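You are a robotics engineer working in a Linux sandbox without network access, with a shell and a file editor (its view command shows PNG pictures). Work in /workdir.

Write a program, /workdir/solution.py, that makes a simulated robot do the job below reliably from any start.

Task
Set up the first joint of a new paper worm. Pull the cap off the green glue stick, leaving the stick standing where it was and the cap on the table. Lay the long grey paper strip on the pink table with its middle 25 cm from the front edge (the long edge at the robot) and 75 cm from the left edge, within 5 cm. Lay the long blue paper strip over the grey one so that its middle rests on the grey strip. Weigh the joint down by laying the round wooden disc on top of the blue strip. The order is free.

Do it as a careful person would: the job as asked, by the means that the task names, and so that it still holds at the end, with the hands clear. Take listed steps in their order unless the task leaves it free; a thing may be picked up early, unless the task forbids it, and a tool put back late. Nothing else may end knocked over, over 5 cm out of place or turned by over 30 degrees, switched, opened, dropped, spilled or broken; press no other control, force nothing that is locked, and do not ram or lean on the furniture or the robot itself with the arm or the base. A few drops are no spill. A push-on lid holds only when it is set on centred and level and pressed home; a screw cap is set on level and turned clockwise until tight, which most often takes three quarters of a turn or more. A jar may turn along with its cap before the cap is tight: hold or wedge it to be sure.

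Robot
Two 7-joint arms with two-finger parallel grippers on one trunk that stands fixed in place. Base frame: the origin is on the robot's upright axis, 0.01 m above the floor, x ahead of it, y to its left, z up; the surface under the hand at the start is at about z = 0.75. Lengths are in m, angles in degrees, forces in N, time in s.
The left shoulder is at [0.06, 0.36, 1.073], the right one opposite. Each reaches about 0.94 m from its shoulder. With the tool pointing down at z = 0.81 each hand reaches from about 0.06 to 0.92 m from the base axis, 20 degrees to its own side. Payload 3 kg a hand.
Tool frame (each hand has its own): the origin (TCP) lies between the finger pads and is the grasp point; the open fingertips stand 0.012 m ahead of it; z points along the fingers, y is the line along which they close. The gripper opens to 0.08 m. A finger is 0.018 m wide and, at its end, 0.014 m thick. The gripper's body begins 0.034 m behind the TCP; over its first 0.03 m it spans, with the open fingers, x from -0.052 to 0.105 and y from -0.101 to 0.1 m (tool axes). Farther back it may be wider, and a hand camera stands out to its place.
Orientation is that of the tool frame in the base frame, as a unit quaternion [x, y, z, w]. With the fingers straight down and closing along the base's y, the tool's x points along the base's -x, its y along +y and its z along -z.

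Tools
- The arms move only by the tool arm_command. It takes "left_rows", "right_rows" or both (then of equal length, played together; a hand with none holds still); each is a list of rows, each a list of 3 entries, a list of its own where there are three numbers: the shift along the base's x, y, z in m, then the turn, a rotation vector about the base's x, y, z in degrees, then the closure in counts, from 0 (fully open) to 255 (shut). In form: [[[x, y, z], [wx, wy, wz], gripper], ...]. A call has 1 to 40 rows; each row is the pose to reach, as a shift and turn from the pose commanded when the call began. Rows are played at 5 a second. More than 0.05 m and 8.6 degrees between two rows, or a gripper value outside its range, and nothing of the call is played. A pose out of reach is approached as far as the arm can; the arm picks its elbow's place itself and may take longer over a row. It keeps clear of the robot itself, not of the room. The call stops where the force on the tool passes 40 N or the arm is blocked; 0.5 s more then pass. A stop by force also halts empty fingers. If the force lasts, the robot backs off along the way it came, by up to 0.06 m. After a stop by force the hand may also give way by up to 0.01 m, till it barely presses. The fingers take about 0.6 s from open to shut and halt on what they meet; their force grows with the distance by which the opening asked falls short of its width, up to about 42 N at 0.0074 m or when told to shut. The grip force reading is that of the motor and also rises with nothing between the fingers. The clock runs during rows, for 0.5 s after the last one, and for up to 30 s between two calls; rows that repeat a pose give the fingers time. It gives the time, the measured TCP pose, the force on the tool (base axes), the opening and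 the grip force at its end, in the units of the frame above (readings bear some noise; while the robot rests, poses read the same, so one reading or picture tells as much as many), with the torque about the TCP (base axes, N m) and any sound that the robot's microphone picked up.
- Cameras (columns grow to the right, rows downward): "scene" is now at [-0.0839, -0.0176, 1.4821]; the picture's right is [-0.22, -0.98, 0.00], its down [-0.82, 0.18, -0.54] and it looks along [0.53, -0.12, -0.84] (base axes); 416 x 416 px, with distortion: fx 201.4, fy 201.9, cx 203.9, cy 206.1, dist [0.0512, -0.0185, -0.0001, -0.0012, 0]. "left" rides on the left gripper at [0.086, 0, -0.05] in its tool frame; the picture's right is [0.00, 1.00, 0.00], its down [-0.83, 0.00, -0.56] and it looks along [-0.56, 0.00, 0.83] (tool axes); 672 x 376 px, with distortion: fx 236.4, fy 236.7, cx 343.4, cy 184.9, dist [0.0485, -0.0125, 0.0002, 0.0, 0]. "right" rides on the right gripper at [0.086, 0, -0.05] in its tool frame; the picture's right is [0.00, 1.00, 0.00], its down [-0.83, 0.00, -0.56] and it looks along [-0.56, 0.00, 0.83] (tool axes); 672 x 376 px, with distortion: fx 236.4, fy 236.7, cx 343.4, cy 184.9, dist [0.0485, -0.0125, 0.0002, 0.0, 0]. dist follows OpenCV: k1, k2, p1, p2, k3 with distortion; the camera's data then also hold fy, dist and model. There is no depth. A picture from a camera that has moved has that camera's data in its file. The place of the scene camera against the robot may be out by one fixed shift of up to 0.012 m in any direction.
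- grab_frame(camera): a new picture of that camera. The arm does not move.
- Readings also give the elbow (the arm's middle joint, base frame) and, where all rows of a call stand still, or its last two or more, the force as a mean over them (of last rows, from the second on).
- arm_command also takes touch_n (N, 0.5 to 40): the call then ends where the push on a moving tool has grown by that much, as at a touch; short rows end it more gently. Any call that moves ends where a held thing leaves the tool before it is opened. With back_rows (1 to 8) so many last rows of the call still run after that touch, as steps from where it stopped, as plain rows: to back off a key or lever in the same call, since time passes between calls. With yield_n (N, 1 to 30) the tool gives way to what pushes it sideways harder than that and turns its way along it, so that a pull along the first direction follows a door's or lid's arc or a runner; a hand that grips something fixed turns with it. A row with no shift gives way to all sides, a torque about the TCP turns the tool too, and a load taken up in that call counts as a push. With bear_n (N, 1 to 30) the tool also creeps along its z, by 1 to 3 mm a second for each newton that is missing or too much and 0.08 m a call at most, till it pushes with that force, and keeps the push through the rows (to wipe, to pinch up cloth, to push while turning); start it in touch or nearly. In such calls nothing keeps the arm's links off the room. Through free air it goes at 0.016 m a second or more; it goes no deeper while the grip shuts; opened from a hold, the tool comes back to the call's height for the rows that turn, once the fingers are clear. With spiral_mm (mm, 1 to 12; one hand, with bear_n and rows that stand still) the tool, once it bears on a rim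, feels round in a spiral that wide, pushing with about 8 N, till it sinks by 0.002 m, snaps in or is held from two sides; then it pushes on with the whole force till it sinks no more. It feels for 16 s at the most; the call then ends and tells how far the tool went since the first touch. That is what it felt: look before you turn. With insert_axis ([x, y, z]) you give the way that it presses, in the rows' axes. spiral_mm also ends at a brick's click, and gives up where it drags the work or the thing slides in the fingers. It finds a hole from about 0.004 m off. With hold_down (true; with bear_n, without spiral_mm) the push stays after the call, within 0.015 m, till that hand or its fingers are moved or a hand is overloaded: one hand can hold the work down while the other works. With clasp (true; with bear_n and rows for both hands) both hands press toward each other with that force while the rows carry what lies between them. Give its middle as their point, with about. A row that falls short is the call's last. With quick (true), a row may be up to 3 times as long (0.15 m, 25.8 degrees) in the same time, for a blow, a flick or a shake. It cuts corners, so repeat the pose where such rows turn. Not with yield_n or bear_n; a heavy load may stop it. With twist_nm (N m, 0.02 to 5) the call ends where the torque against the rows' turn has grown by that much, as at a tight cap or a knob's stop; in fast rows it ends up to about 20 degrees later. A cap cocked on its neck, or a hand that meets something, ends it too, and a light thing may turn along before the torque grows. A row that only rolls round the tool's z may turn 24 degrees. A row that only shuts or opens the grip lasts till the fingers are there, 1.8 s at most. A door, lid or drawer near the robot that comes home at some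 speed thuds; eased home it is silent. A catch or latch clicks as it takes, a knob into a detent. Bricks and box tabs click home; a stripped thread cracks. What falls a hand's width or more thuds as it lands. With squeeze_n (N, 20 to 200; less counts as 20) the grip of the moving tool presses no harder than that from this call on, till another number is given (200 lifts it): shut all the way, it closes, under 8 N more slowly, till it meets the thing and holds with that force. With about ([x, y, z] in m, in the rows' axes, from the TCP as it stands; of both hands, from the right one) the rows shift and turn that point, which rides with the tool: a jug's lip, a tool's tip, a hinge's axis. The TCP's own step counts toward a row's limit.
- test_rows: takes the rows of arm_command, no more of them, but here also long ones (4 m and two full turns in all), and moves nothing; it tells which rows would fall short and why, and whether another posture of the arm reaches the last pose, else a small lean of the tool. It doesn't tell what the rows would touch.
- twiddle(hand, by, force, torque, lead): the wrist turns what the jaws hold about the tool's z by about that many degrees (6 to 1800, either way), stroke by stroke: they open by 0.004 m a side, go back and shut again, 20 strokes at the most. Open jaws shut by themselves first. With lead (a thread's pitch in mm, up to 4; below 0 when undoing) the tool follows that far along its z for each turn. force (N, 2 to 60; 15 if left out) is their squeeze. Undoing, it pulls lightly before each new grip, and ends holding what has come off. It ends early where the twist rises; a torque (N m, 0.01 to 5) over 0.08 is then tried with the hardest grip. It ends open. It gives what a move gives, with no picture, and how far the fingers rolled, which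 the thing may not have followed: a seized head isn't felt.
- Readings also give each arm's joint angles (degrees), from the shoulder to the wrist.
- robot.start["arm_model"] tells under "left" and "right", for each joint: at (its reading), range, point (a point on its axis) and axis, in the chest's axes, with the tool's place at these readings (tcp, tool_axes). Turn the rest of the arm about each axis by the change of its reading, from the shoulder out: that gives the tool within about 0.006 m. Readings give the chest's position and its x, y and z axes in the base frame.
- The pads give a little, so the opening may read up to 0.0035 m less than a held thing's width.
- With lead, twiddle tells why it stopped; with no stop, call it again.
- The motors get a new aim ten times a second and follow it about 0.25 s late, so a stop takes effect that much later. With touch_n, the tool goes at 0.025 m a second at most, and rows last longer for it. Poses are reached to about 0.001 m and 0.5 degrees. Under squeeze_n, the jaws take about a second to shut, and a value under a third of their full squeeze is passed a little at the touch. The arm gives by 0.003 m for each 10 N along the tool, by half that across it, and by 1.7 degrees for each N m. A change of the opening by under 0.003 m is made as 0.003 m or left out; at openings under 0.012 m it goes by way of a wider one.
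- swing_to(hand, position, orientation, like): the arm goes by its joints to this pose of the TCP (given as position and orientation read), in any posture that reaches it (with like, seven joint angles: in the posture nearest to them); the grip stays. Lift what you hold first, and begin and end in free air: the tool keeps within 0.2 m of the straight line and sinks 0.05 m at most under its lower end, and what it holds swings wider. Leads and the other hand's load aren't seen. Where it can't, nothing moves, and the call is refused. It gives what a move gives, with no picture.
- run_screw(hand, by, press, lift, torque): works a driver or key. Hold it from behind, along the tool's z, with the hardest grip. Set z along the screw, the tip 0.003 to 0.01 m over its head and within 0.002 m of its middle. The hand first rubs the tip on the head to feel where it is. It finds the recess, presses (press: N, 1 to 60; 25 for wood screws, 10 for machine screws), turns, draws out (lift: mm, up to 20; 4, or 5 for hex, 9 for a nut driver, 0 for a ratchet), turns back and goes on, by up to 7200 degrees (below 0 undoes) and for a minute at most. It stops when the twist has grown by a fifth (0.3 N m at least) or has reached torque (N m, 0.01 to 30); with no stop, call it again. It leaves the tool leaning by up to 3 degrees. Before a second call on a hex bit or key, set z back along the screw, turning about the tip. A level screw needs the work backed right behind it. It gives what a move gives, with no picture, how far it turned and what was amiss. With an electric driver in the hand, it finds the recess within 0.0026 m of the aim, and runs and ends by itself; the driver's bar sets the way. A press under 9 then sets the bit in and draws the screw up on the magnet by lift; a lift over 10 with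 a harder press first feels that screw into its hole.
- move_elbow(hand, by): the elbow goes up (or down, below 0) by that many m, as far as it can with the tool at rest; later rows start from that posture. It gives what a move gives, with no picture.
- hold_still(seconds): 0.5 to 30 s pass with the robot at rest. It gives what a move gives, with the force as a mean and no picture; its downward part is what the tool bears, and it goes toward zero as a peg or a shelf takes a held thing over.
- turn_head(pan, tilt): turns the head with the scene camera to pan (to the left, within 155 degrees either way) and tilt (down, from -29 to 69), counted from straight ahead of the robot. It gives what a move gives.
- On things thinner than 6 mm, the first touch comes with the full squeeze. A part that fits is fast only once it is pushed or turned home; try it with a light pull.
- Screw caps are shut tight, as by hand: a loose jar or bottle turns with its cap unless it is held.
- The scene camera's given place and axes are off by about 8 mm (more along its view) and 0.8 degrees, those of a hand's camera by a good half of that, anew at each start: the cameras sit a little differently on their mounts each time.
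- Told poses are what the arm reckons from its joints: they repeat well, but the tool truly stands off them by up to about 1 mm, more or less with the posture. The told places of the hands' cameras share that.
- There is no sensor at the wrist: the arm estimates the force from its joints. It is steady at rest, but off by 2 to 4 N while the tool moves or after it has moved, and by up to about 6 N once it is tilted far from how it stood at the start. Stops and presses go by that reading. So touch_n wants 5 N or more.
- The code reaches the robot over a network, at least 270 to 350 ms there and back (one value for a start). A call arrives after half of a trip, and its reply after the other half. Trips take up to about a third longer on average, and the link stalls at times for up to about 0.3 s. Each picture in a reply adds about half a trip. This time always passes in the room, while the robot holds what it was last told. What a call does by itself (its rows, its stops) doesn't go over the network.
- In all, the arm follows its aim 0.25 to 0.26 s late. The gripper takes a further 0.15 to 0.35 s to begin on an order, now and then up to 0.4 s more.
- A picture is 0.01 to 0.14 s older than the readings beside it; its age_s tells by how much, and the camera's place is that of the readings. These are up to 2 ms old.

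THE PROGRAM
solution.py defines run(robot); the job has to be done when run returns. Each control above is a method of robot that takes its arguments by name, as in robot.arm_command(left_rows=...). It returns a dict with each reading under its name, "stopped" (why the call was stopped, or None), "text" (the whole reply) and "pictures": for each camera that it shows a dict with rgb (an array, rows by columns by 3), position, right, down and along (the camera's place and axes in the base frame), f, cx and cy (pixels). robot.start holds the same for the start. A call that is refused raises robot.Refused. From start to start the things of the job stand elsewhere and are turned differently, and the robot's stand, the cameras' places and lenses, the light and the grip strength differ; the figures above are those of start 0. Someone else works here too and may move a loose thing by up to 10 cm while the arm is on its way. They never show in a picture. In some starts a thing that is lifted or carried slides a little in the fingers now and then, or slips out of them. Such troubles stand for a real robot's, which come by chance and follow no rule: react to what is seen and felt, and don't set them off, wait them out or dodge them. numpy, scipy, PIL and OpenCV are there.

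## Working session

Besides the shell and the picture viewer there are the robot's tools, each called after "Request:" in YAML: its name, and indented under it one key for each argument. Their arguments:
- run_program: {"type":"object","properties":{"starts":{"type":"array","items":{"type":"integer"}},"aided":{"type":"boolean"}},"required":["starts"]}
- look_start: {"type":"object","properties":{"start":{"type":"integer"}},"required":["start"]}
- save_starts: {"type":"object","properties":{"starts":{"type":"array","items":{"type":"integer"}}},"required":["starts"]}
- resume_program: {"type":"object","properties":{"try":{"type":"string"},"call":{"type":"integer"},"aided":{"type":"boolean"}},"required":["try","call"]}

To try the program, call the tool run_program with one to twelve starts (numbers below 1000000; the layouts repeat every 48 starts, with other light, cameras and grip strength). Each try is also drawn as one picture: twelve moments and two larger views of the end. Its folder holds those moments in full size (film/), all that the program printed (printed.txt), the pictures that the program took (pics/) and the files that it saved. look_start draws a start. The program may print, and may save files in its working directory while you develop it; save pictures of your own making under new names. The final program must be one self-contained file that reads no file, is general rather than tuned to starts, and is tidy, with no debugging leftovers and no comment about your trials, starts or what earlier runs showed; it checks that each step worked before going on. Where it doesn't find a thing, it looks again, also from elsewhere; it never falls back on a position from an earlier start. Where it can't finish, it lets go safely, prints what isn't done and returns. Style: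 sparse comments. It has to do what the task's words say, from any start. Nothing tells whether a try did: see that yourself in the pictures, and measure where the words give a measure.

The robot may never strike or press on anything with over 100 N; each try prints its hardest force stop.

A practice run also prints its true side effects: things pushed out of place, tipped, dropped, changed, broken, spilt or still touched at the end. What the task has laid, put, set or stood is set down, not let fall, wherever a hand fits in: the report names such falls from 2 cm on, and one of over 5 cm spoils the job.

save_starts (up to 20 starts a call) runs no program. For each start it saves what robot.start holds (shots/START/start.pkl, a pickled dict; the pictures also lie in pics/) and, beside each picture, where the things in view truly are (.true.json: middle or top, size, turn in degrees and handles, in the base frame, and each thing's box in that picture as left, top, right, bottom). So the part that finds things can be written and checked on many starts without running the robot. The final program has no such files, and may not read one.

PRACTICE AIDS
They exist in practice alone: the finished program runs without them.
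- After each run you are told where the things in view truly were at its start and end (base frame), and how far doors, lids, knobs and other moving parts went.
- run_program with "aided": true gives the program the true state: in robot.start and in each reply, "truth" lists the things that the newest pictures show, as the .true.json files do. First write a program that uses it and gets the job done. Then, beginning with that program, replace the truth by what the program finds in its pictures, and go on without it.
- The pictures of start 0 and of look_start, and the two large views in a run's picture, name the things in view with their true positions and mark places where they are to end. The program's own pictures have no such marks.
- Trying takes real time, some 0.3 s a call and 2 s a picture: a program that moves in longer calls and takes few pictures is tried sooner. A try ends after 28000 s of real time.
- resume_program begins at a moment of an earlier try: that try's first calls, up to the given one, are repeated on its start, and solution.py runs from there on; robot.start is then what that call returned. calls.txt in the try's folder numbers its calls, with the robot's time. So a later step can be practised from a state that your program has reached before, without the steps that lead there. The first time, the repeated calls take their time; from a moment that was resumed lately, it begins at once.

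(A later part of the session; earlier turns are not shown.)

Request:
run_program:
  starts: [3,5,7,8,10,11,12,13]
  aided: true

```text
start 3: the program ran to its end; ended at 264 s after 131 calls; force stops 0; side effects: none; picture: runs/014_start3/film.png
truly, at the start (base frame, m): glue stick middle [0.666, -0.211, 0.807], turned -85.0 degrees; paper strip middle [0.726, 0.248, 0.765], its own corners [[0.873, 0.23, 0.765], [0.584, 0.295, 0.768], [0.579, 0.266, 0.767], [0.867, 0.202, 0.765]], 100% lying open; pink craft table top [0.669, 0.111, 0.764], turned -85.0 degrees; paper strip middle [0.698, -0.033, 0.765], its own corners [[0.78, 0.092, 0.765], [0.597, -0.143, 0.765], [0.617, -0.159, 0.765], [0.8, 0.077, 0.765]], 100% lying open; wooden disc middle [0.387, -0.208, 0.767], turned -20.0 degrees; glue cap middle [0.666, -0.211, 0.838], turned -85.0 degrees; paper circle middle [0.608, -0.296, 0.764], its own corners [[0.587, -0.279, 0.764], [0.59, -0.317, 0.764], [0.628, -0.313, 0.764], [0.625, -0.275, 0.764]], 100% lying open; paper slip middle [0.608, -0.416, 0.764], its own corners [[0.563, -0.37, 0.764], [0.579, -0.474, 0.764], [0.652, -0.463, 0.764], [0.636, -0.359, 0.764]], 100% lying open; pen cap middle [0.516, 0.454, 0.77], turned -166.0 degrees; glue stick knob middle [0.666, -0.211, 0.77], turned to -0.0 degrees (shut 0.0, open 360.0); peg's sprung half middle [0.609, 0.491, 0.775], turned to -0.0 degrees (shut 0.0, open 14.0); clothes peg middle [0.606, 0.497, 0.769], turned -65.0 degrees; felt pen middle [0.503, 0.507, 0.77], turned -166.0 degrees; mixing dish middle [0.742, -0.405, 0.775], turned -85.0 degrees; jar cap middle [0.801, -0.041, 0.798], turned -85.0 degrees; paint brush middle [0.802, -0.266, 0.768], turned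 -3.0 degrees
truly, at the end (base frame, m): glue stick middle [0.665, -0.211, 0.807], turned -85.0 degrees; paper strip middle [0.469, 0.084, 0.765], its own corners [[0.609, 0.035, 0.765], [0.341, 0.16, 0.766], [0.329, 0.133, 0.766], [0.598, 0.009, 0.765]], 100% lying open; pink craft table top [0.669, 0.111, 0.764], turned -85.0 degrees; paper strip middle [0.468, 0.085, 0.765], its own corners [[0.519, 0.226, 0.765], [0.395, -0.045, 0.765], [0.418, -0.056, 0.765], [0.542, 0.215, 0.765]], 100% lying open; wooden disc middle [0.467, 0.087, 0.768], turned 4.0 degrees; paper slip middle [0.608, -0.416, 0.764], its own corners [[0.563, -0.37, 0.764], [0.579, -0.474, 0.764], [0.652, -0.463, 0.764], [0.636, -0.359, 0.764]], 100% lying open; paper circle middle [0.608, -0.296, 0.764], its own corners [[0.587, -0.279, 0.764], [0.59, -0.317, 0.764], [0.628, -0.313, 0.764], [0.625, -0.275, 0.764]], 100% lying open; mixing dish middle [0.742, -0.405, 0.775], turned -85.0 degrees; glue middle [0.665, -0.211, 0.81], slid to -0.0 (shut 0.0, open 0.004); glue stick knob middle [0.665, -0.211, 0.77], turned to 0.0 degrees (shut 0.0, open 360.0); paint brush middle [0.8, -0.304, 0.768], turned 9.0 degrees; paint brush middle [0.802, -0.266, 0.768], turned -3.0 degrees; glue cap middle [0.635, -0.13, 0.776], turned -92.0 degrees; googly eye middle [0.869, -0.413, 0.769], turned 55.0 degrees; googly eye middle [0.877, -0.45, 0.769], turned 125.0 degrees; small tray middle [0.884, -0.423, 0.771], turned -85.0 degrees
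truly, parts that move: glue stick knob turns from 0 (shut) to 360 (open) degrees: -0 at the start, -0 to -0 on the way, 0 at the end; peg's sprung half turns from 0 (shut) to 14 (open) degrees: -0 at the start, -0 to -0 on the way, -0 at the end; peg's sprung half turns from 0 (shut) to 14 (open) degrees: -0 at the start, -0 to -0 on the way, -0 at the end; peg's sprung half turns from 0 (shut) to 14 (open) degrees: -0 at the start, -0 to -0 on the way, -0 at the end; lamp head turns from -20 (shut) to 70 (open) degrees: 27.6 at the start, 27.6 to 27.6 on the way, 27.6 at the end; glue slides from 0 (shut) to 4 (open) mm: -0 at the start, -0 to -0 on the way, -0 at the end
the disc slipped out
done

start 5: the program ran to its end; ended at 235 s after 116 calls; force stops 0; side effects: none; picture: runs/014_start5/film.png
truly, at the start (base frame, m): glue stick middle [0.636, -0.25, 0.804], turned -91.0 degrees; paper strip middle [0.744, 0.2, 0.762], its own corners [[0.889, 0.167, 0.762], [0.609, 0.262, 0.765], [0.6, 0.234, 0.764], [0.88, 0.139, 0.762]], 100% lying open; pink craft table top [0.673, 0.069, 0.761], turned -91.0 degrees; paper strip middle [0.687, -0.076, 0.761], its own corners [[0.782, 0.039, 0.762], [0.575, -0.175, 0.762], [0.593, -0.193, 0.762], [0.8, 0.022, 0.762]], 100% lying open; wooden disc middle [0.252, -0.001, 0.764], turned 92.0 degrees; glue cap middle [0.636, -0.25, 0.835], turned -91.0 degrees; glue stick knob middle [0.636, -0.25, 0.767], turned to -0.0 degrees (shut 0.0, open 360.0); paper circle middle [0.569, -0.328, 0.761], its own corners [[0.551, -0.309, 0.761], [0.55, -0.347, 0.761], [0.588, -0.348, 0.761], [0.589, -0.31, 0.761]], 100% lying open; jar cap middle [0.77, -0.149, 0.795], turned -91.0 degrees; jar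 cap middle [0.762, -0.119, 0.795], turned -91.0 degrees; paint jar middle [0.77, -0.149, 0.78], turned -91.0 degrees; pen cap middle [0.558, 0.428, 0.767], turned -172.0 degrees; jar cap middle [0.792, -0.127, 0.795], turned -91.0 degrees; paint brush middle [0.765, -0.319, 0.765], turned -9.0 degrees; paint jar middle [0.762, -0.119, 0.78], turned -91.0 degrees; paper slip middle [0.556, -0.448, 0.761], its own corners [[0.517, -0.397, 0.761], [0.522, -0.502, 0.761], [0.596, -0.499, 0.761], [0.591, -0.394, 0.761]], 100% lying open
truly, at the end (base frame, m): glue stick middle [0.636, -0.25, 0.804], turned -91.0 degrees; paper strip middle [0.478, 0.075, 0.761], its own corners [[0.604, -0.003, 0.762], [0.369, 0.177, 0.763], [0.352, 0.153, 0.763], [0.587, -0.026, 0.762]], 100% lying open; pink craft table top [0.673, 0.069, 0.761], turned -91.0 degrees; paper strip middle [0.479, 0.072, 0.761], its own corners [[0.561, 0.198, 0.762], [0.379, -0.038, 0.762], [0.399, -0.054, 0.762], [0.58, 0.183, 0.762]], 100% lying open; wooden disc middle [0.48, 0.072, 0.764], turned 101.0 degrees; paper slip middle [0.556, -0.448, 0.761], its own corners [[0.517, -0.397, 0.761], [0.522, -0.502, 0.761], [0.596, -0.499, 0.761], [0.591, -0.394, 0.761]], 100% lying open; glue middle [0.636, -0.25, 0.807], slid to -0.0 (shut 0.0, open 0.004); paper circle middle [0.569, -0.328, 0.761], its own corners [[0.551, -0.309, 0.761], [0.55, -0.347, 0.761], [0.588, -0.348, 0.761], [0.589, -0.31, 0.761]], 100% lying open; mixing dish middle [0.691, -0.451, 0.772], turned -91.0 degrees; glue stick knob middle [0.636, -0.25, 0.767], turned to 0.0 degrees (shut 0.0, open 360.0); paint brush middle [0.759, -0.356, 0.765], turned 3.0 degrees; paint brush middle [0.765, -0.319, 0.765], turned -9.0 degrees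; glue cap middle [0.613, -0.178, 0.772], turned -94.0 degrees; googly eye middle [0.817, -0.472, 0.766], turned 49.0 degrees; googly eye middle [0.82, -0.51, 0.766], turned 119.0 degrees; small tray middle [0.831, -0.484, 0.768], turned -91.0 degrees
truly, parts that move: glue stick knob turns from 0 (shut) to 360 (open) degrees: -0 at the start, -0 to -0 on the way, 0 at the end; peg's sprung half turns from 0 (shut) to 14 (open) degrees: -0 at the start, -0 to -0 on the way, -0 at the end; peg's sprung half turns from 0 (shut) to 14 (open) degrees: -0 at the start, -0 to -0 on the way, -0 at the end; peg's sprung half turns from 0 (shut) to 14 (open) degrees: -0 at the start, -0 to -0 on the way, -0 at the end; stapler head turns from 4 (shut) to 0 (open) degrees: 4 at the start, 4 to 4 on the way, 4 at the end; glue slides from 0 (shut) to 4 (open) mm: -0 at the start, -0 to -0 on the way, -0 at the end
done

start 7: the program ran to its end; ended at 542 s after 257 calls; force stops 1, the hardest at 40 N; side effects: none; picture: runs/014_start7/film.png
truly, at the start (base frame, m): glue stick middle [0.628, -0.164, 0.799], turned -88.0 degrees; paper strip middle [0.708, 0.292, 0.757], its own corners [[0.855, 0.267, 0.757], [0.569, 0.345, 0.76], [0.562, 0.316, 0.759], [0.848, 0.239, 0.756]], 100% lying open; pink craft table top [0.645, 0.157, 0.756], turned -88.0 degrees; paper strip middle [0.668, 0.012, 0.756], its own corners [[0.756, 0.134, 0.757], [0.563, -0.093, 0.756], [0.581, -0.11, 0.756], [0.775, 0.117, 0.757]], 100% lying open; wooden disc middle [0.312, -0.154, 0.759], turned -131.0 degrees; glue cap middle [0.628, -0.164, 0.83], turned -88.0 degrees; paper circle middle [0.566, -0.246, 0.756], its own corners [[0.546, -0.228, 0.756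], [0.548, -0.266, 0.756], [0.586, -0.265, 0.756], [0.584, -0.227, 0.756]], 100% lying open; glue stick knob middle [0.628, -0.164, 0.762], turned to -0.0 degrees (shut 0.0, open 360.0); paper slip middle [0.561, -0.367, 0.756], its own corners [[0.518, -0.319, 0.756], [0.53, -0.423, 0.756], [0.603, -0.415, 0.756], [0.592, -0.31, 0.756]], 100% lying open; mixing dish middle [0.696, -0.361, 0.766], turned -88.0 degrees; paint brush middle [0.761, -0.225, 0.759], turned -6.0 degrees; paint brush middle [0.758, -0.263, 0.759], turned 6.0 degrees; jar cap middle [0.755, -0.055, 0.79], turned -88.0 degrees; jar cap middle [0.746, -0.025, 0.79], turned -88.0 degrees; paint jar middle [0.755, -0.055, 0.775], turned -88.0 degrees; paint jar middle [0.746, -0.025, 0.775], turned -88.0 degrees
truly, at the end (base frame, m): glue stick middle [0.629, -0.164, 0.799], turned -88.0 degrees; paper strip middle [0.445, 0.139, 0.756], its own corners [[0.583, 0.084, 0.757], [0.321, 0.222, 0.758], [0.308, 0.195, 0.758], [0.57, 0.058, 0.756]], 100% lying open; pink craft table top [0.645, 0.157, 0.756], turned -88.0 degrees; paper strip middle [0.445, 0.143, 0.756], its own corners [[0.504, 0.28, 0.757], [0.365, 0.017, 0.757], [0.387, 0.004, 0.756], [0.526, 0.268, 0.756]], 100% lying open; wooden disc middle [0.281, -0.235, 0.759], turned -134.0 degrees; paper circle middle [0.566, -0.246, 0.756], its own corners [[0.546, -0.228, 0.756], [0.548, -0.266, 0.756], [0.586, -0.265, 0.756], [0.584, -0.227, 0.756]], 100% lying open; paper slip middle [0.561, -0.367, 0.756], its own corners [[0.518, -0.319, 0.756], [0.53, -0.423, 0.756], [0.603, -0.415, 0.756], [0.592, -0.31, 0.756]], 100% lying open; glue middle [0.629, -0.164, 0.802], slid to -0.0 (shut 0.0, open 0.004); glue cap middle [0.601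, -0.085, 0.767], turned -88.0 degrees; glue stick knob middle [0.629, -0.164, 0.762], turned to -0.0 degrees (shut 0.0, open 360.0); pen cap middle [0.508, 0.507, 0.762], turned -169.0 degrees; felt pen middle [0.497, 0.56, 0.762], turned -169.0 degrees; peg's sprung half middle [0.603, 0.54, 0.766], turned to -0.0 degrees (shut 0.0, open 14.0)
truly, parts that move: glue stick knob turns from 0 (shut) to 360 (open) degrees: -0 at the start, -0 to -0 on the way, -0 at the end; peg's sprung half turns from 0 (shut) to 14 (open) degrees: -0 at the start, -0 to -0 on the way, -0 at the end; peg's sprung half turns from 0 (shut) to 14 (open) degrees: -0 at the start, -0 to -0 on the way, -0 at the end; peg's sprung half turns from 0 (shut) to 14 (open) degrees: -0 at the start, -0 to -0 on the way, -0 at the end; stapler head turns from 4 (shut) to 0 (open) degrees: 4 at the start, 4 to 4 on the way, 4 at the end; lamp switch turns from -12 (shut) to 12 (open) degrees: 12 at the start, 12 to 12 on the way, 12 at the end; glue slides from 0 (shut) to 4 (open) mm: -0 at the start, -0 to -0 on the way, -0 at the end
trouble: the disc is not between the fingers
trouble: the right hand did not arrive (out of reach)
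trouble: the right hand did not arrive (out of reach)
trouble: the right hand did not arrive (out of reach)
trouble: the right hand did not arrive (out of reach)
trouble: the right hand did not arrive (out of reach)
trouble: the right hand did not arrive (out of reach)
giving up: row 1 steps farther than a row can; nothing moved
not done: the disc is on the joint

start 8: the program ran to its end; ended at 225 s after 115 calls; force stops 0; side effects: none; picture: runs/014_start8/film.png
truly, at the start (base frame, m): glue stick middle [0.631, -0.242, 0.799], turned -93.0 degrees; paper strip middle [0.753, 0.204, 0.757], its own corners [[0.896, 0.166, 0.757], [0.619, 0.27, 0.76], [0.61, 0.242, 0.759], [0.887, 0.139, 0.756]], 100% lying open; pink craft table top [0.678, 0.076, 0.756], turned -93.0 degrees; paper strip middle [0.688, -0.07, 0.756], its own corners [[0.786, 0.042, 0.757], [0.573, -0.165, 0.756], [0.59, -0.184, 0.756], [0.803, 0.024, 0.757]], 100% lying open; wooden disc middle [0.31, -0.26, 0.759], turned 94.0 degrees; glue cap middle [0.631, -0.242, 0.83], turned -93.0 degrees; paper slip middle [0.545, -0.438, 0.756], its own corners [[0.508, -0.386, 0.756], [0.509, -0.491, 0.756], [0.583, -0.49, 0.756], [0.582, -0.385, 0.756]], 100% lying open; paper circle middle [0.562, -0.319, 0.756], its own corners [[0.544, -0.299, 0.756], [0.542, -0.337, 0.756], [0.58, -0.339, 0.756], [0.582, -0.301, 0.756]], 100% lying open; mixing dish middle [0.68, -0.445, 0.766], turned -93.0 degrees; glue stick knob middle [0.631, -0.242, 0.762], turned to -0.0 degrees (shut 0.0, open 360.0); pen cap middle [0.574, 0.437, 0.762], turned -174.0 degrees; peg's sprung half middle [0.671, 0.461, 0.766], turned to -0.0 degrees (shut 0.0, open 14.0); clothes peg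 middle [0.669, 0.467, 0.76], turned -73.0 degrees; paint brush middle [0.751, -0.353, 0.759], turned 1.0 degrees; felt pen middle [0.568, 0.491, 0.762], turned -174.0 degrees; paint brush middle [0.758, -0.315, 0.759], turned -11.0 degrees
truly, at the end (base frame, m): glue stick middle [0.631, -0.243, 0.799], turned -93.0 degrees; paper strip middle [0.477, 0.08, 0.756], its own corners [[0.602, 0.0, 0.757], [0.371, 0.185, 0.758], [0.353, 0.161, 0.758], [0.584, -0.023, 0.757]], 100% lying open; pink craft table top [0.678, 0.076, 0.756], turned -93.0 degrees; paper strip middle [0.478, 0.081, 0.756], its own corners [[0.563, 0.205, 0.757], [0.376, -0.027, 0.756], [0.395, -0.044, 0.756], [0.582, 0.189, 0.757]], 100% lying open; wooden disc middle [0.476, 0.08, 0.759], turned 58.0 degrees; paper slip middle [0.545, -0.438, 0.756], its own corners [[0.508, -0.386, 0.756], [0.509, -0.491, 0.756], [0.583, -0.49, 0.756], [0.582, -0.385, 0.756]], 100% lying open; mixing dish middle [0.68, -0.445, 0.766], turned -93.0 degrees; glue middle [0.631, -0.243, 0.802], slid to -0.0 (shut 0.0, open 0.004); paper circle middle [0.562, -0.319, 0.756], its own corners [[0.544, -0.299, 0.756], [0.542, -0.337, 0.756], [0.58, -0.339, 0.756], [0.582, -0.301, 0.756]], 100% lying open; glue stick knob middle [0.631, -0.243, 0.762], turned to 0.0 degrees (shut 0.0, open 360.0); paint brush middle [0.751, -0.353, 0.759], turned 1.0 degrees; paint brush middle [0.758, -0.315, 0.759], turned -11.0 degrees; googly eye middle [0.805, -0.47, 0.761], turned 47.0 degrees; googly eye middle [0.807, -0.508, 0.761], turned 117.0 degrees; glue cap middle [0.6, -0.166, 0.767], turned -93.0 degrees; small tray middle [0.818, -0.483, 0.763], turned -93.0 degrees
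truly, parts that move: glue stick knob turns from 0 (shut) to 360 (open) degrees: -0 at the start, -0 to -0 on the way, 0 at the end; peg's sprung half turns from 0 (shut) to 14 (open) degrees: -0 at the start, -0 to -0 on the way, -0 at the end; peg's sprung half turns from 0 (shut) to 14 (open) degrees: -0 at the start, -0 to -0 on the way, -0 at the end; peg's sprung half turns from 0 (shut) to 14 (open) degrees: -0 at the start, -0 to -0 on the way, -0 at the end; stapler head turns from 4 (shut) to 0 (open) degrees: 4 at the start, 4 to 4 on the way, 4 at the end; glue slides from 0 (shut) to 4 (open) mm: -0 at the start, -0 to -0 on the way, -0 at the end
done

start 10: the program ran to its end; ended at 260 s after 132 calls; force stops 0; side effects: none; picture: runs/014_start10/film.png
truly, at the start (base frame, m): glue stick middle [0.707, -0.251, 0.808], turned -94.0 degrees; paper strip middle [0.84, 0.192, 0.766], its own corners [[0.983, 0.151, 0.766], [0.708, 0.261, 0.769], [0.698, 0.233, 0.768], [0.973, 0.123, 0.766]], 100% lying open; pink craft table top [0.762, 0.065, 0.765], turned -94.0 degrees; paper strip middle [0.768, -0.081, 0.766], its own corners [[0.869, 0.029, 0.766], [0.651, -0.173, 0.766], [0.667, -0.192, 0.766], [0.886, 0.011, 0.766]], 100% lying open; wooden disc middle [0.569, -0.16, 0.768], turned 83.0 degrees; paper circle middle [0.636, -0.326, 0.765], its own corners [[0.619, -0.306, 0.765], [0.616, -0.343, 0.765], [0.654, -0.346, 0.765], [0.657, -0.309, 0.765]], 100% lying open; glue cap middle [0.707, -0.251, 0.839], turned -94.0 degrees; paper slip middle [0.617, -0.445, 0.765], its own corners [[0.58, -0.392, 0.765], [0.579, -0.497, 0.765], [0.653, -0.498, 0.765], [0.654, -0.393, 0.765]], 100% lying open; glue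 stick knob middle [0.707, -0.251, 0.771], turned to -0.0 degrees (shut 0.0, open 360.0); jar cap middle [0.868, -0.105, 0.799], turned -94.0 degrees; jar cap middle [0.84, -0.127, 0.799], turned -94.0 degrees; paint jar middle [0.868, -0.105, 0.785], turned -94.0 degrees; paint jar middle [0.84, -0.127, 0.785], turned -94.0 degrees; pen cap middle [0.667, 0.429, 0.771], turned -176.0 degrees; jar cap middle [0.87, -0.137, 0.799], turned -94.0 degrees; jar cap middle [0.895, -0.12, 0.799], turned -94.0 degrees
truly, at the end (base frame, m): glue stick middle [0.707, -0.251, 0.808], turned -94.0 degrees; paper strip middle [0.565, 0.062, 0.766], its own corners [[0.688, -0.02, 0.766], [0.461, 0.169, 0.767], [0.442, 0.145, 0.767], [0.67, -0.043, 0.766]], 100% lying open; pink craft table top [0.762, 0.065, 0.765], turned -94.0 degrees; paper strip middle [0.568, 0.062, 0.766], its own corners [[0.655, 0.184, 0.766], [0.463, -0.044, 0.766], [0.482, -0.061, 0.766], [0.674, 0.167, 0.766]], 100% lying open; wooden disc middle [0.565, 0.059, 0.769], turned 51.0 degrees; paper slip middle [0.617, -0.445, 0.765], its own corners [[0.58, -0.392, 0.765], [0.579, -0.497, 0.765], [0.653, -0.498, 0.765], [0.654, -0.393, 0.765]], 100% lying open; paper circle middle [0.636, -0.326, 0.765], its own corners [[0.619, -0.306, 0.765], [0.616, -0.343, 0.765], [0.654, -0.346, 0.765], [0.657, -0.309, 0.765]], 100% lying open; glue middle [0.707, -0.251, 0.811], slid to -0.0 (shut 0.0, open 0.004); mixing dish middle [0.751, -0.455, 0.776], turned -94.0 degrees; glue stick knob middle [0.707, -0.251, 0.771], turned to 0.0 degrees (shut 0.0, open 360.0); glue cap middle [0.671, -0.178, 0.777], turned -93.0 degrees; paint brush middle [0.825, -0.365, 0.769], turned 0.0 degrees; paint brush middle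 [0.832, -0.327, 0.769], turned -12.0 degrees; googly eye middle [0.876, -0.483, 0.77], turned 46.0 degrees; googly eye middle [0.877, -0.521, 0.77], turned 116.0 degrees; small tray middle [0.889, -0.496, 0.772], turned -94.0 degrees
truly, parts that move: glue stick knob turns from 0 (shut) to 360 (open) degrees: -0 at the start, -0 to -0 on the way, 0 at the end; peg's sprung half turns from 0 (shut) to 14 (open) degrees: -0 at the start, -0 to -0 on the way, -0 at the end; peg's sprung half turns from 0 (shut) to 14 (open) degrees: -0 at the start, -0 to -0 on the way, -0 at the end; stapler head turns from 4 (shut) to 0 (open) degrees: 4 at the start, 4 to 4 on the way, 4 at the end; peg's sprung half turns from 0 (shut) to 14 (open) degrees: -0 at the start, -0 to -0 on the way, -0 at the end; glue slides from 0 (shut) to 4 (open) mm: -0 at the start, -0 to -0 on the way, -0 at the end
done

start 11: the program ran to its end; ended at 251 s after 133 calls; force stops 0; side effects: none; picture: runs/014_start11/film.png
truly, at the start (base frame, m): glue stick middle [0.623, -0.26, 0.809], turned -96.0 degrees; paper strip middle [0.766, 0.18, 0.767], its own corners [[0.908, 0.136, 0.767], [0.636, 0.253, 0.77], [0.625, 0.225, 0.769], [0.897, 0.108, 0.767]], 100% lying open; pink craft table top [0.686, 0.055, 0.766], turned -96.0 degrees; paper strip middle [0.688, -0.091, 0.767], its own corners [[0.792, 0.017, 0.767], [0.569, -0.18, 0.767], [0.585, -0.2, 0.767], [0.808, -0.002, 0.767]], 100% lying open; wooden disc middle [0.372, -0.083, 0.769], turned 21.0 degrees; glue cap middle [0.623, -0.26, 0.84], turned -96.0 degrees; paper slip middle [0.529, -0.451, 0.766], its own corners [[0.493, -0.398, 0.766], [0.49, -0.503, 0.766], [0.564, -0.505,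 0.766], [0.567, -0.4, 0.766]], 100% lying open; paper circle middle [0.551, -0.333, 0.766], its own corners [[0.534, -0.312, 0.766], [0.53, -0.35, 0.766], [0.568, -0.354, 0.766], [0.571, -0.316, 0.766]], 100% lying open; mixing dish middle [0.663, -0.465, 0.777], turned -96.0 degrees; glue stick knob middle [0.623, -0.26, 0.772], turned to -0.0 degrees (shut 0.0, open 360.0); paint brush middle [0.738, -0.376, 0.77], turned -2.0 degrees; paint brush middle [0.747, -0.339, 0.77], turned -14.0 degrees; googly eye middle [0.786, -0.496, 0.771], turned 44.0 degrees; googly eye middle [0.787, -0.534, 0.771], turned 114.0 degrees; small tray middle [0.799, -0.509, 0.773], turned -96.0 degrees; googly eye middle [0.816, -0.483, 0.771], turned -96.0 degrees
truly, at the end (base frame, m): glue stick middle [0.622, -0.26, 0.809], turned -95.0 degrees; paper strip middle [0.492, 0.073, 0.766], its own corners [[0.613, -0.012, 0.767], [0.391, 0.182, 0.768], [0.372, 0.159, 0.768], [0.595, -0.035, 0.767]], 100% lying open; pink craft table top [0.686, 0.055, 0.766], turned -96.0 degrees; paper strip middle [0.494, 0.073, 0.766], its own corners [[0.584, 0.193, 0.767], [0.386, -0.029, 0.766], [0.404, -0.047, 0.767], [0.602, 0.176, 0.767]], 100% lying open; wooden disc middle [0.486, 0.073, 0.77], turned 14.0 degrees; glue middle [0.622, -0.26, 0.812], slid to -0.0 (shut 0.0, open 0.004); paper slip middle [0.529, -0.451, 0.766], its own corners [[0.493, -0.398, 0.766], [0.49, -0.503, 0.766], [0.564, -0.505, 0.766], [0.567, -0.4, 0.766]], 100% lying open; mixing dish middle [0.663, -0.465, 0.777], turned -96.0 degrees; paper circle middle [0.551, -0.333, 0.766], its own corners [[0.534, -0.312, 0.766], [0.53, -0.35, 0.766], [0.568, -0.354, 0.766], [0.571, -0.316, 0.766]], 100% lying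 open; glue stick knob middle [0.622, -0.26, 0.772], turned to 0.0 degrees (shut 0.0, open 360.0); paint brush middle [0.738, -0.376, 0.77], turned -2.0 degrees; paint brush middle [0.747, -0.339, 0.77], turned -14.0 degrees; googly eye middle [0.786, -0.496, 0.771], turned 44.0 degrees; glue cap middle [0.601, -0.184, 0.777], turned -97.0 degrees; googly eye middle [0.787, -0.534, 0.771], turned 114.0 degrees; small tray middle [0.799, -0.509, 0.773], turned -96.0 degrees
truly, parts that move: glue stick knob turns from 0 (shut) to 360 (open) degrees: -0 at the start, -0 to -0 on the way, 0 at the end; peg's sprung half turns from 0 (shut) to 14 (open) degrees: -0 at the start, -0 to -0 on the way, -0 at the end; peg's sprung half turns from 0 (shut) to 14 (open) degrees: -0 at the start, -0 to -0 on the way, -0 at the end; peg's sprung half turns from 0 (shut) to 14 (open) degrees: -0 at the start, -0 to -0 on the way, -0 at the end; glue slides from 0 (shut) to 4 (open) mm: -0 at the start, -0 to -0 on the way, -0 at the end
done

start 12: the program ran to its end; ended at 1178 s after 565 calls; force stops 0; side effects: none; picture: runs/014_start12/film.png
truly, at the start (base frame, m): glue stick middle [0.708, -0.182, 0.804], turned -84.0 degrees; paper strip middle [0.757, 0.278, 0.762], its own corners [[0.904, 0.265, 0.762], [0.614, 0.322, 0.765], [0.609, 0.293, 0.764], [0.9, 0.236, 0.762]], 100% lying open; pink craft table top [0.704, 0.14, 0.761], turned -84.0 degrees; paper strip middle [0.737, -0.003, 0.761], its own corners [[0.815, 0.124, 0.762], [0.638, -0.115, 0.762], [0.658, -0.131, 0.762], [0.835, 0.109, 0.762]], 100% lying open; wooden disc middle [0.52, -0.327, 0.764], turned -132.0 degrees; glue cap middle [0.708, -0.182, 0.835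], turned -84.0 degrees; paper circle middle [0.652, -0.268, 0.761], its own corners [[0.631, -0.251, 0.761], [0.636, -0.289, 0.761], [0.673, -0.285, 0.761], [0.669, -0.247, 0.761]], 100% lying open; paper slip middle [0.656, -0.389, 0.761], its own corners [[0.61, -0.343, 0.761], [0.628, -0.447, 0.761], [0.701, -0.434, 0.761], [0.683, -0.33, 0.761]], 100% lying open; glue stick knob middle [0.708, -0.182, 0.767], turned to -0.0 degrees (shut 0.0, open 360.0); mixing dish middle [0.79, -0.374, 0.772], turned -84.0 degrees; paint brush middle [0.846, -0.233, 0.765], turned -2.0 degrees; paint brush middle [0.845, -0.271, 0.765], turned 10.0 degrees; jar cap middle [0.816, -0.035, 0.795], turned -84.0 degrees; jar cap middle [0.839, -0.008, 0.795], turned -84.0 degrees; jar cap middle [0.828, -0.064, 0.795], turned -84.0 degrees; paint jar middle [0.816, -0.035, 0.78], turned -84.0 degrees
truly, at the end (base frame, m): glue stick middle [0.709, -0.182, 0.804], turned -83.0 degrees; paper strip middle [0.508, 0.092, 0.761], its own corners [[0.649, 0.048, 0.762], [0.377, 0.164, 0.763], [0.367, 0.136, 0.763], [0.639, 0.021, 0.762]], 100% lying open; pink craft table top [0.704, 0.14, 0.761], turned -84.0 degrees; paper strip middle [0.687, 0.014, 0.761], its own corners [[0.736, 0.156, 0.762], [0.616, -0.117, 0.762], [0.639, -0.128, 0.762], [0.758, 0.146, 0.762]], 100% lying open; wooden disc middle [0.52, -0.327, 0.764], turned -132.0 degrees; glue cap middle [0.709, -0.186, 0.842], turned -81.0 degrees; paper slip middle [0.656, -0.389, 0.761], its own corners [[0.61, -0.343, 0.761], [0.628, -0.447, 0.761], [0.701, -0.434, 0.761], [0.683, -0.33, 0.761]], 100% lying open; paper circle middle [0.652, -0.268, 0.761], its own corners [[0.631, -0.251, 0.761], [0.636, -0.289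, 0.761], [0.673, -0.285, 0.761], [0.669, -0.247, 0.761]], 100% lying open; mixing dish middle [0.79, -0.374, 0.772], turned -84.0 degrees; glue stick knob middle [0.709, -0.182, 0.767], turned to 0.1 degrees (shut 0.0, open 360.0); paint brush middle [0.845, -0.271, 0.765], turned 10.0 degrees; paint brush middle [0.846, -0.233, 0.765], turned -2.0 degrees; googly eye middle [0.917, -0.378, 0.766], turned 56.0 degrees; googly eye middle [0.925, -0.415, 0.766], turned 126.0 degrees; small tray middle [0.932, -0.389, 0.768], turned -84.0 degrees; pen cap middle [0.542, 0.48, 0.767], turned -165.0 degrees
truly, parts that move: glue stick knob turns from 0 (shut) to 360 (open) degrees: -0 at the start, -0 to 0.1 on the way, 0.1 at the end; peg's sprung half turns from 0 (shut) to 14 (open) degrees: -0 at the start, -0 to -0 on the way, -0 at the end; peg's sprung half turns from 0 (shut) to 14 (open) degrees: -0 at the start, -0 to -0 on the way, -0 at the end; peg's sprung half turns from 0 (shut) to 14 (open) degrees: -0 at the start, -0 to -0 on the way, -0 at the end; stapler head turns from 4 (shut) to 0 (open) degrees: 4 at the start, 4 to 4 on the way, 4 at the end; staple magazine turns from 0 (shut) to 7 (open) degrees: 7 at the start, 7 to 7 on the way, 7 at the end; glue slides from 0 (shut) to 4 (open) mm: -0 at the start, -0 to -0 on the way, 0 at the end
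trouble: the blue strip is not under the fingers
trouble: the blue strip is not under the fingers
trouble: the blue strip is not under the fingers
trouble: the blue strip did not arch
trouble: the blue strip is not under the fingers
trouble: the blue strip is not under the fingers
trouble: the cap did not come off
trouble: the cap did not come off
trouble: the cap did not come off
trouble: the cap did not come off
trouble: the blue strip is not under the fingers
trouble: the blue strip did not arch
trouble: the blue strip is not under the fingers
not done: the cap is off the glue stick; the cap is on the bare table; the blue strip's middle is on the grey one; the disc is on the joint

start 13: the program ran to its end; ended at 256 s after 132 calls; force stops 0; side effects: none; picture: runs/014_start13/film.png
truly, at the start (base frame, m): glue stick middle [0.651, -0.235, 0.812], turned -93.0 degrees; paper strip middle [0.768, 0.212, 0.77], its own corners [[0.912, 0.176, 0.77], [0.634, 0.277, 0.773], [0.625, 0.249, 0.772], [0.903, 0.148, 0.769]], 100% lying open; pink craft table top [0.695, 0.083, 0.769], turned -93.0 degrees; paper strip middle [0.706, -0.063, 0.769], its own corners [[0.803, 0.051, 0.77], [0.591, -0.159, 0.769], [0.609, -0.178, 0.769], [0.82, 0.033, 0.77]], 100% lying open; wooden disc middle [0.504, -0.105, 0.772], turned -42.0 degrees; glue cap middle [0.651, -0.235, 0.843], turned -93.0 degrees; paper circle middle [0.582, -0.312, 0.769], its own corners [[0.564, -0.293, 0.769], [0.562, -0.331, 0.769], [0.6, -0.332, 0.769], [0.602, -0.294, 0.769]], 100% lying open; glue stick knob middle [0.651, -0.235, 0.775], turned to -0.0 degrees (shut 0.0, open 360.0); pen cap middle [0.587, 0.444, 0.775], turned -174.0 degrees; peg's sprung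 half middle [0.684, 0.468, 0.779], turned to -0.0 degrees (shut 0.0, open 14.0); clothes peg middle [0.682, 0.474, 0.773], turned -73.0 degrees; paper slip middle [0.567, -0.432, 0.769], its own corners [[0.528, -0.38, 0.769], [0.531, -0.485, 0.769], [0.605, -0.483, 0.769], [0.602, -0.378, 0.769]], 100% lying open; jar cap middle [0.806, -0.084, 0.803], turned -93.0 degrees; felt pen middle [0.581, 0.497, 0.775], turned -174.0 degrees; jar cap middle [0.779, -0.107, 0.803], turned -93.0 degrees; paint jar middle [0.806, -0.084, 0.788], turned -93.0 degrees
truly, at the end (base frame, m): glue stick middle [0.651, -0.236, 0.812], turned -93.0 degrees; paper strip middle [0.498, 0.07, 0.769], its own corners [[0.631, 0.004, 0.77], [0.381, 0.162, 0.771], [0.366, 0.137, 0.771], [0.616, -0.021, 0.77]], 100% lying open; pink craft table top [0.695, 0.083, 0.769], turned -93.0 degrees; paper strip middle [0.5, 0.071, 0.769], its own corners [[0.57, 0.204, 0.77], [0.41, -0.048, 0.769], [0.431, -0.062, 0.769], [0.591, 0.19, 0.77]], 100% lying open; wooden disc middle [0.498, 0.069, 0.772], turned -76.0 degrees; paper slip middle [0.567, -0.432, 0.769], its own corners [[0.528, -0.38, 0.769], [0.531, -0.485, 0.769], [0.605, -0.483, 0.769], [0.602, -0.378, 0.769]], 100% lying open; mixing dish middle [0.702, -0.438, 0.779], turned -93.0 degrees; paper circle middle [0.582, -0.312, 0.769], its own corners [[0.564, -0.293, 0.769], [0.562, -0.331, 0.769], [0.6, -0.332, 0.769], [0.602, -0.294, 0.769]], 100% lying open; glue middle [0.651, -0.236, 0.815], slid to -0.0 (shut 0.0, open 0.004); glue stick knob middle [0.651, -0.236, 0.775], turned to 0.0 degrees (shut 0.0, open 360.0); paint brush middle [0.772, -0.345, 0.772], turned 1.0 degrees; paint brush middle [0.778, -0.307, 0.772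], turned -11.0 degrees; glue cap middle [0.626, -0.164, 0.78], turned -94.0 degrees; googly eye middle [0.827, -0.461, 0.774], turned 47.0 degrees; googly eye middle [0.829, -0.5, 0.774], turned 117.0 degrees; small tray middle [0.84, -0.474, 0.776], turned -93.0 degrees
truly, parts that move: glue stick knob turns from 0 (shut) to 360 (open) degrees: -0 at the start, -0 to -0 on the way, 0 at the end; peg's sprung half turns from 0 (shut) to 14 (open) degrees: -0 at the start, -0 to -0 on the way, -0 at the end; peg's sprung half turns from 0 (shut) to 14 (open) degrees: -0 at the start, -0 to -0 on the way, -0 at the end; peg's sprung half turns from 0 (shut) to 14 (open) degrees: -0 at the start, -0 to -0 on the way, -0 at the end; stapler head turns from 4 (shut) to 0 (open) degrees: 4 at the start, 4 to 4 on the way, 4 at the end; glue slides from 0 (shut) to 4 (open) mm: -0 at the start, -0 to -0 on the way, -0 at the end
done
```

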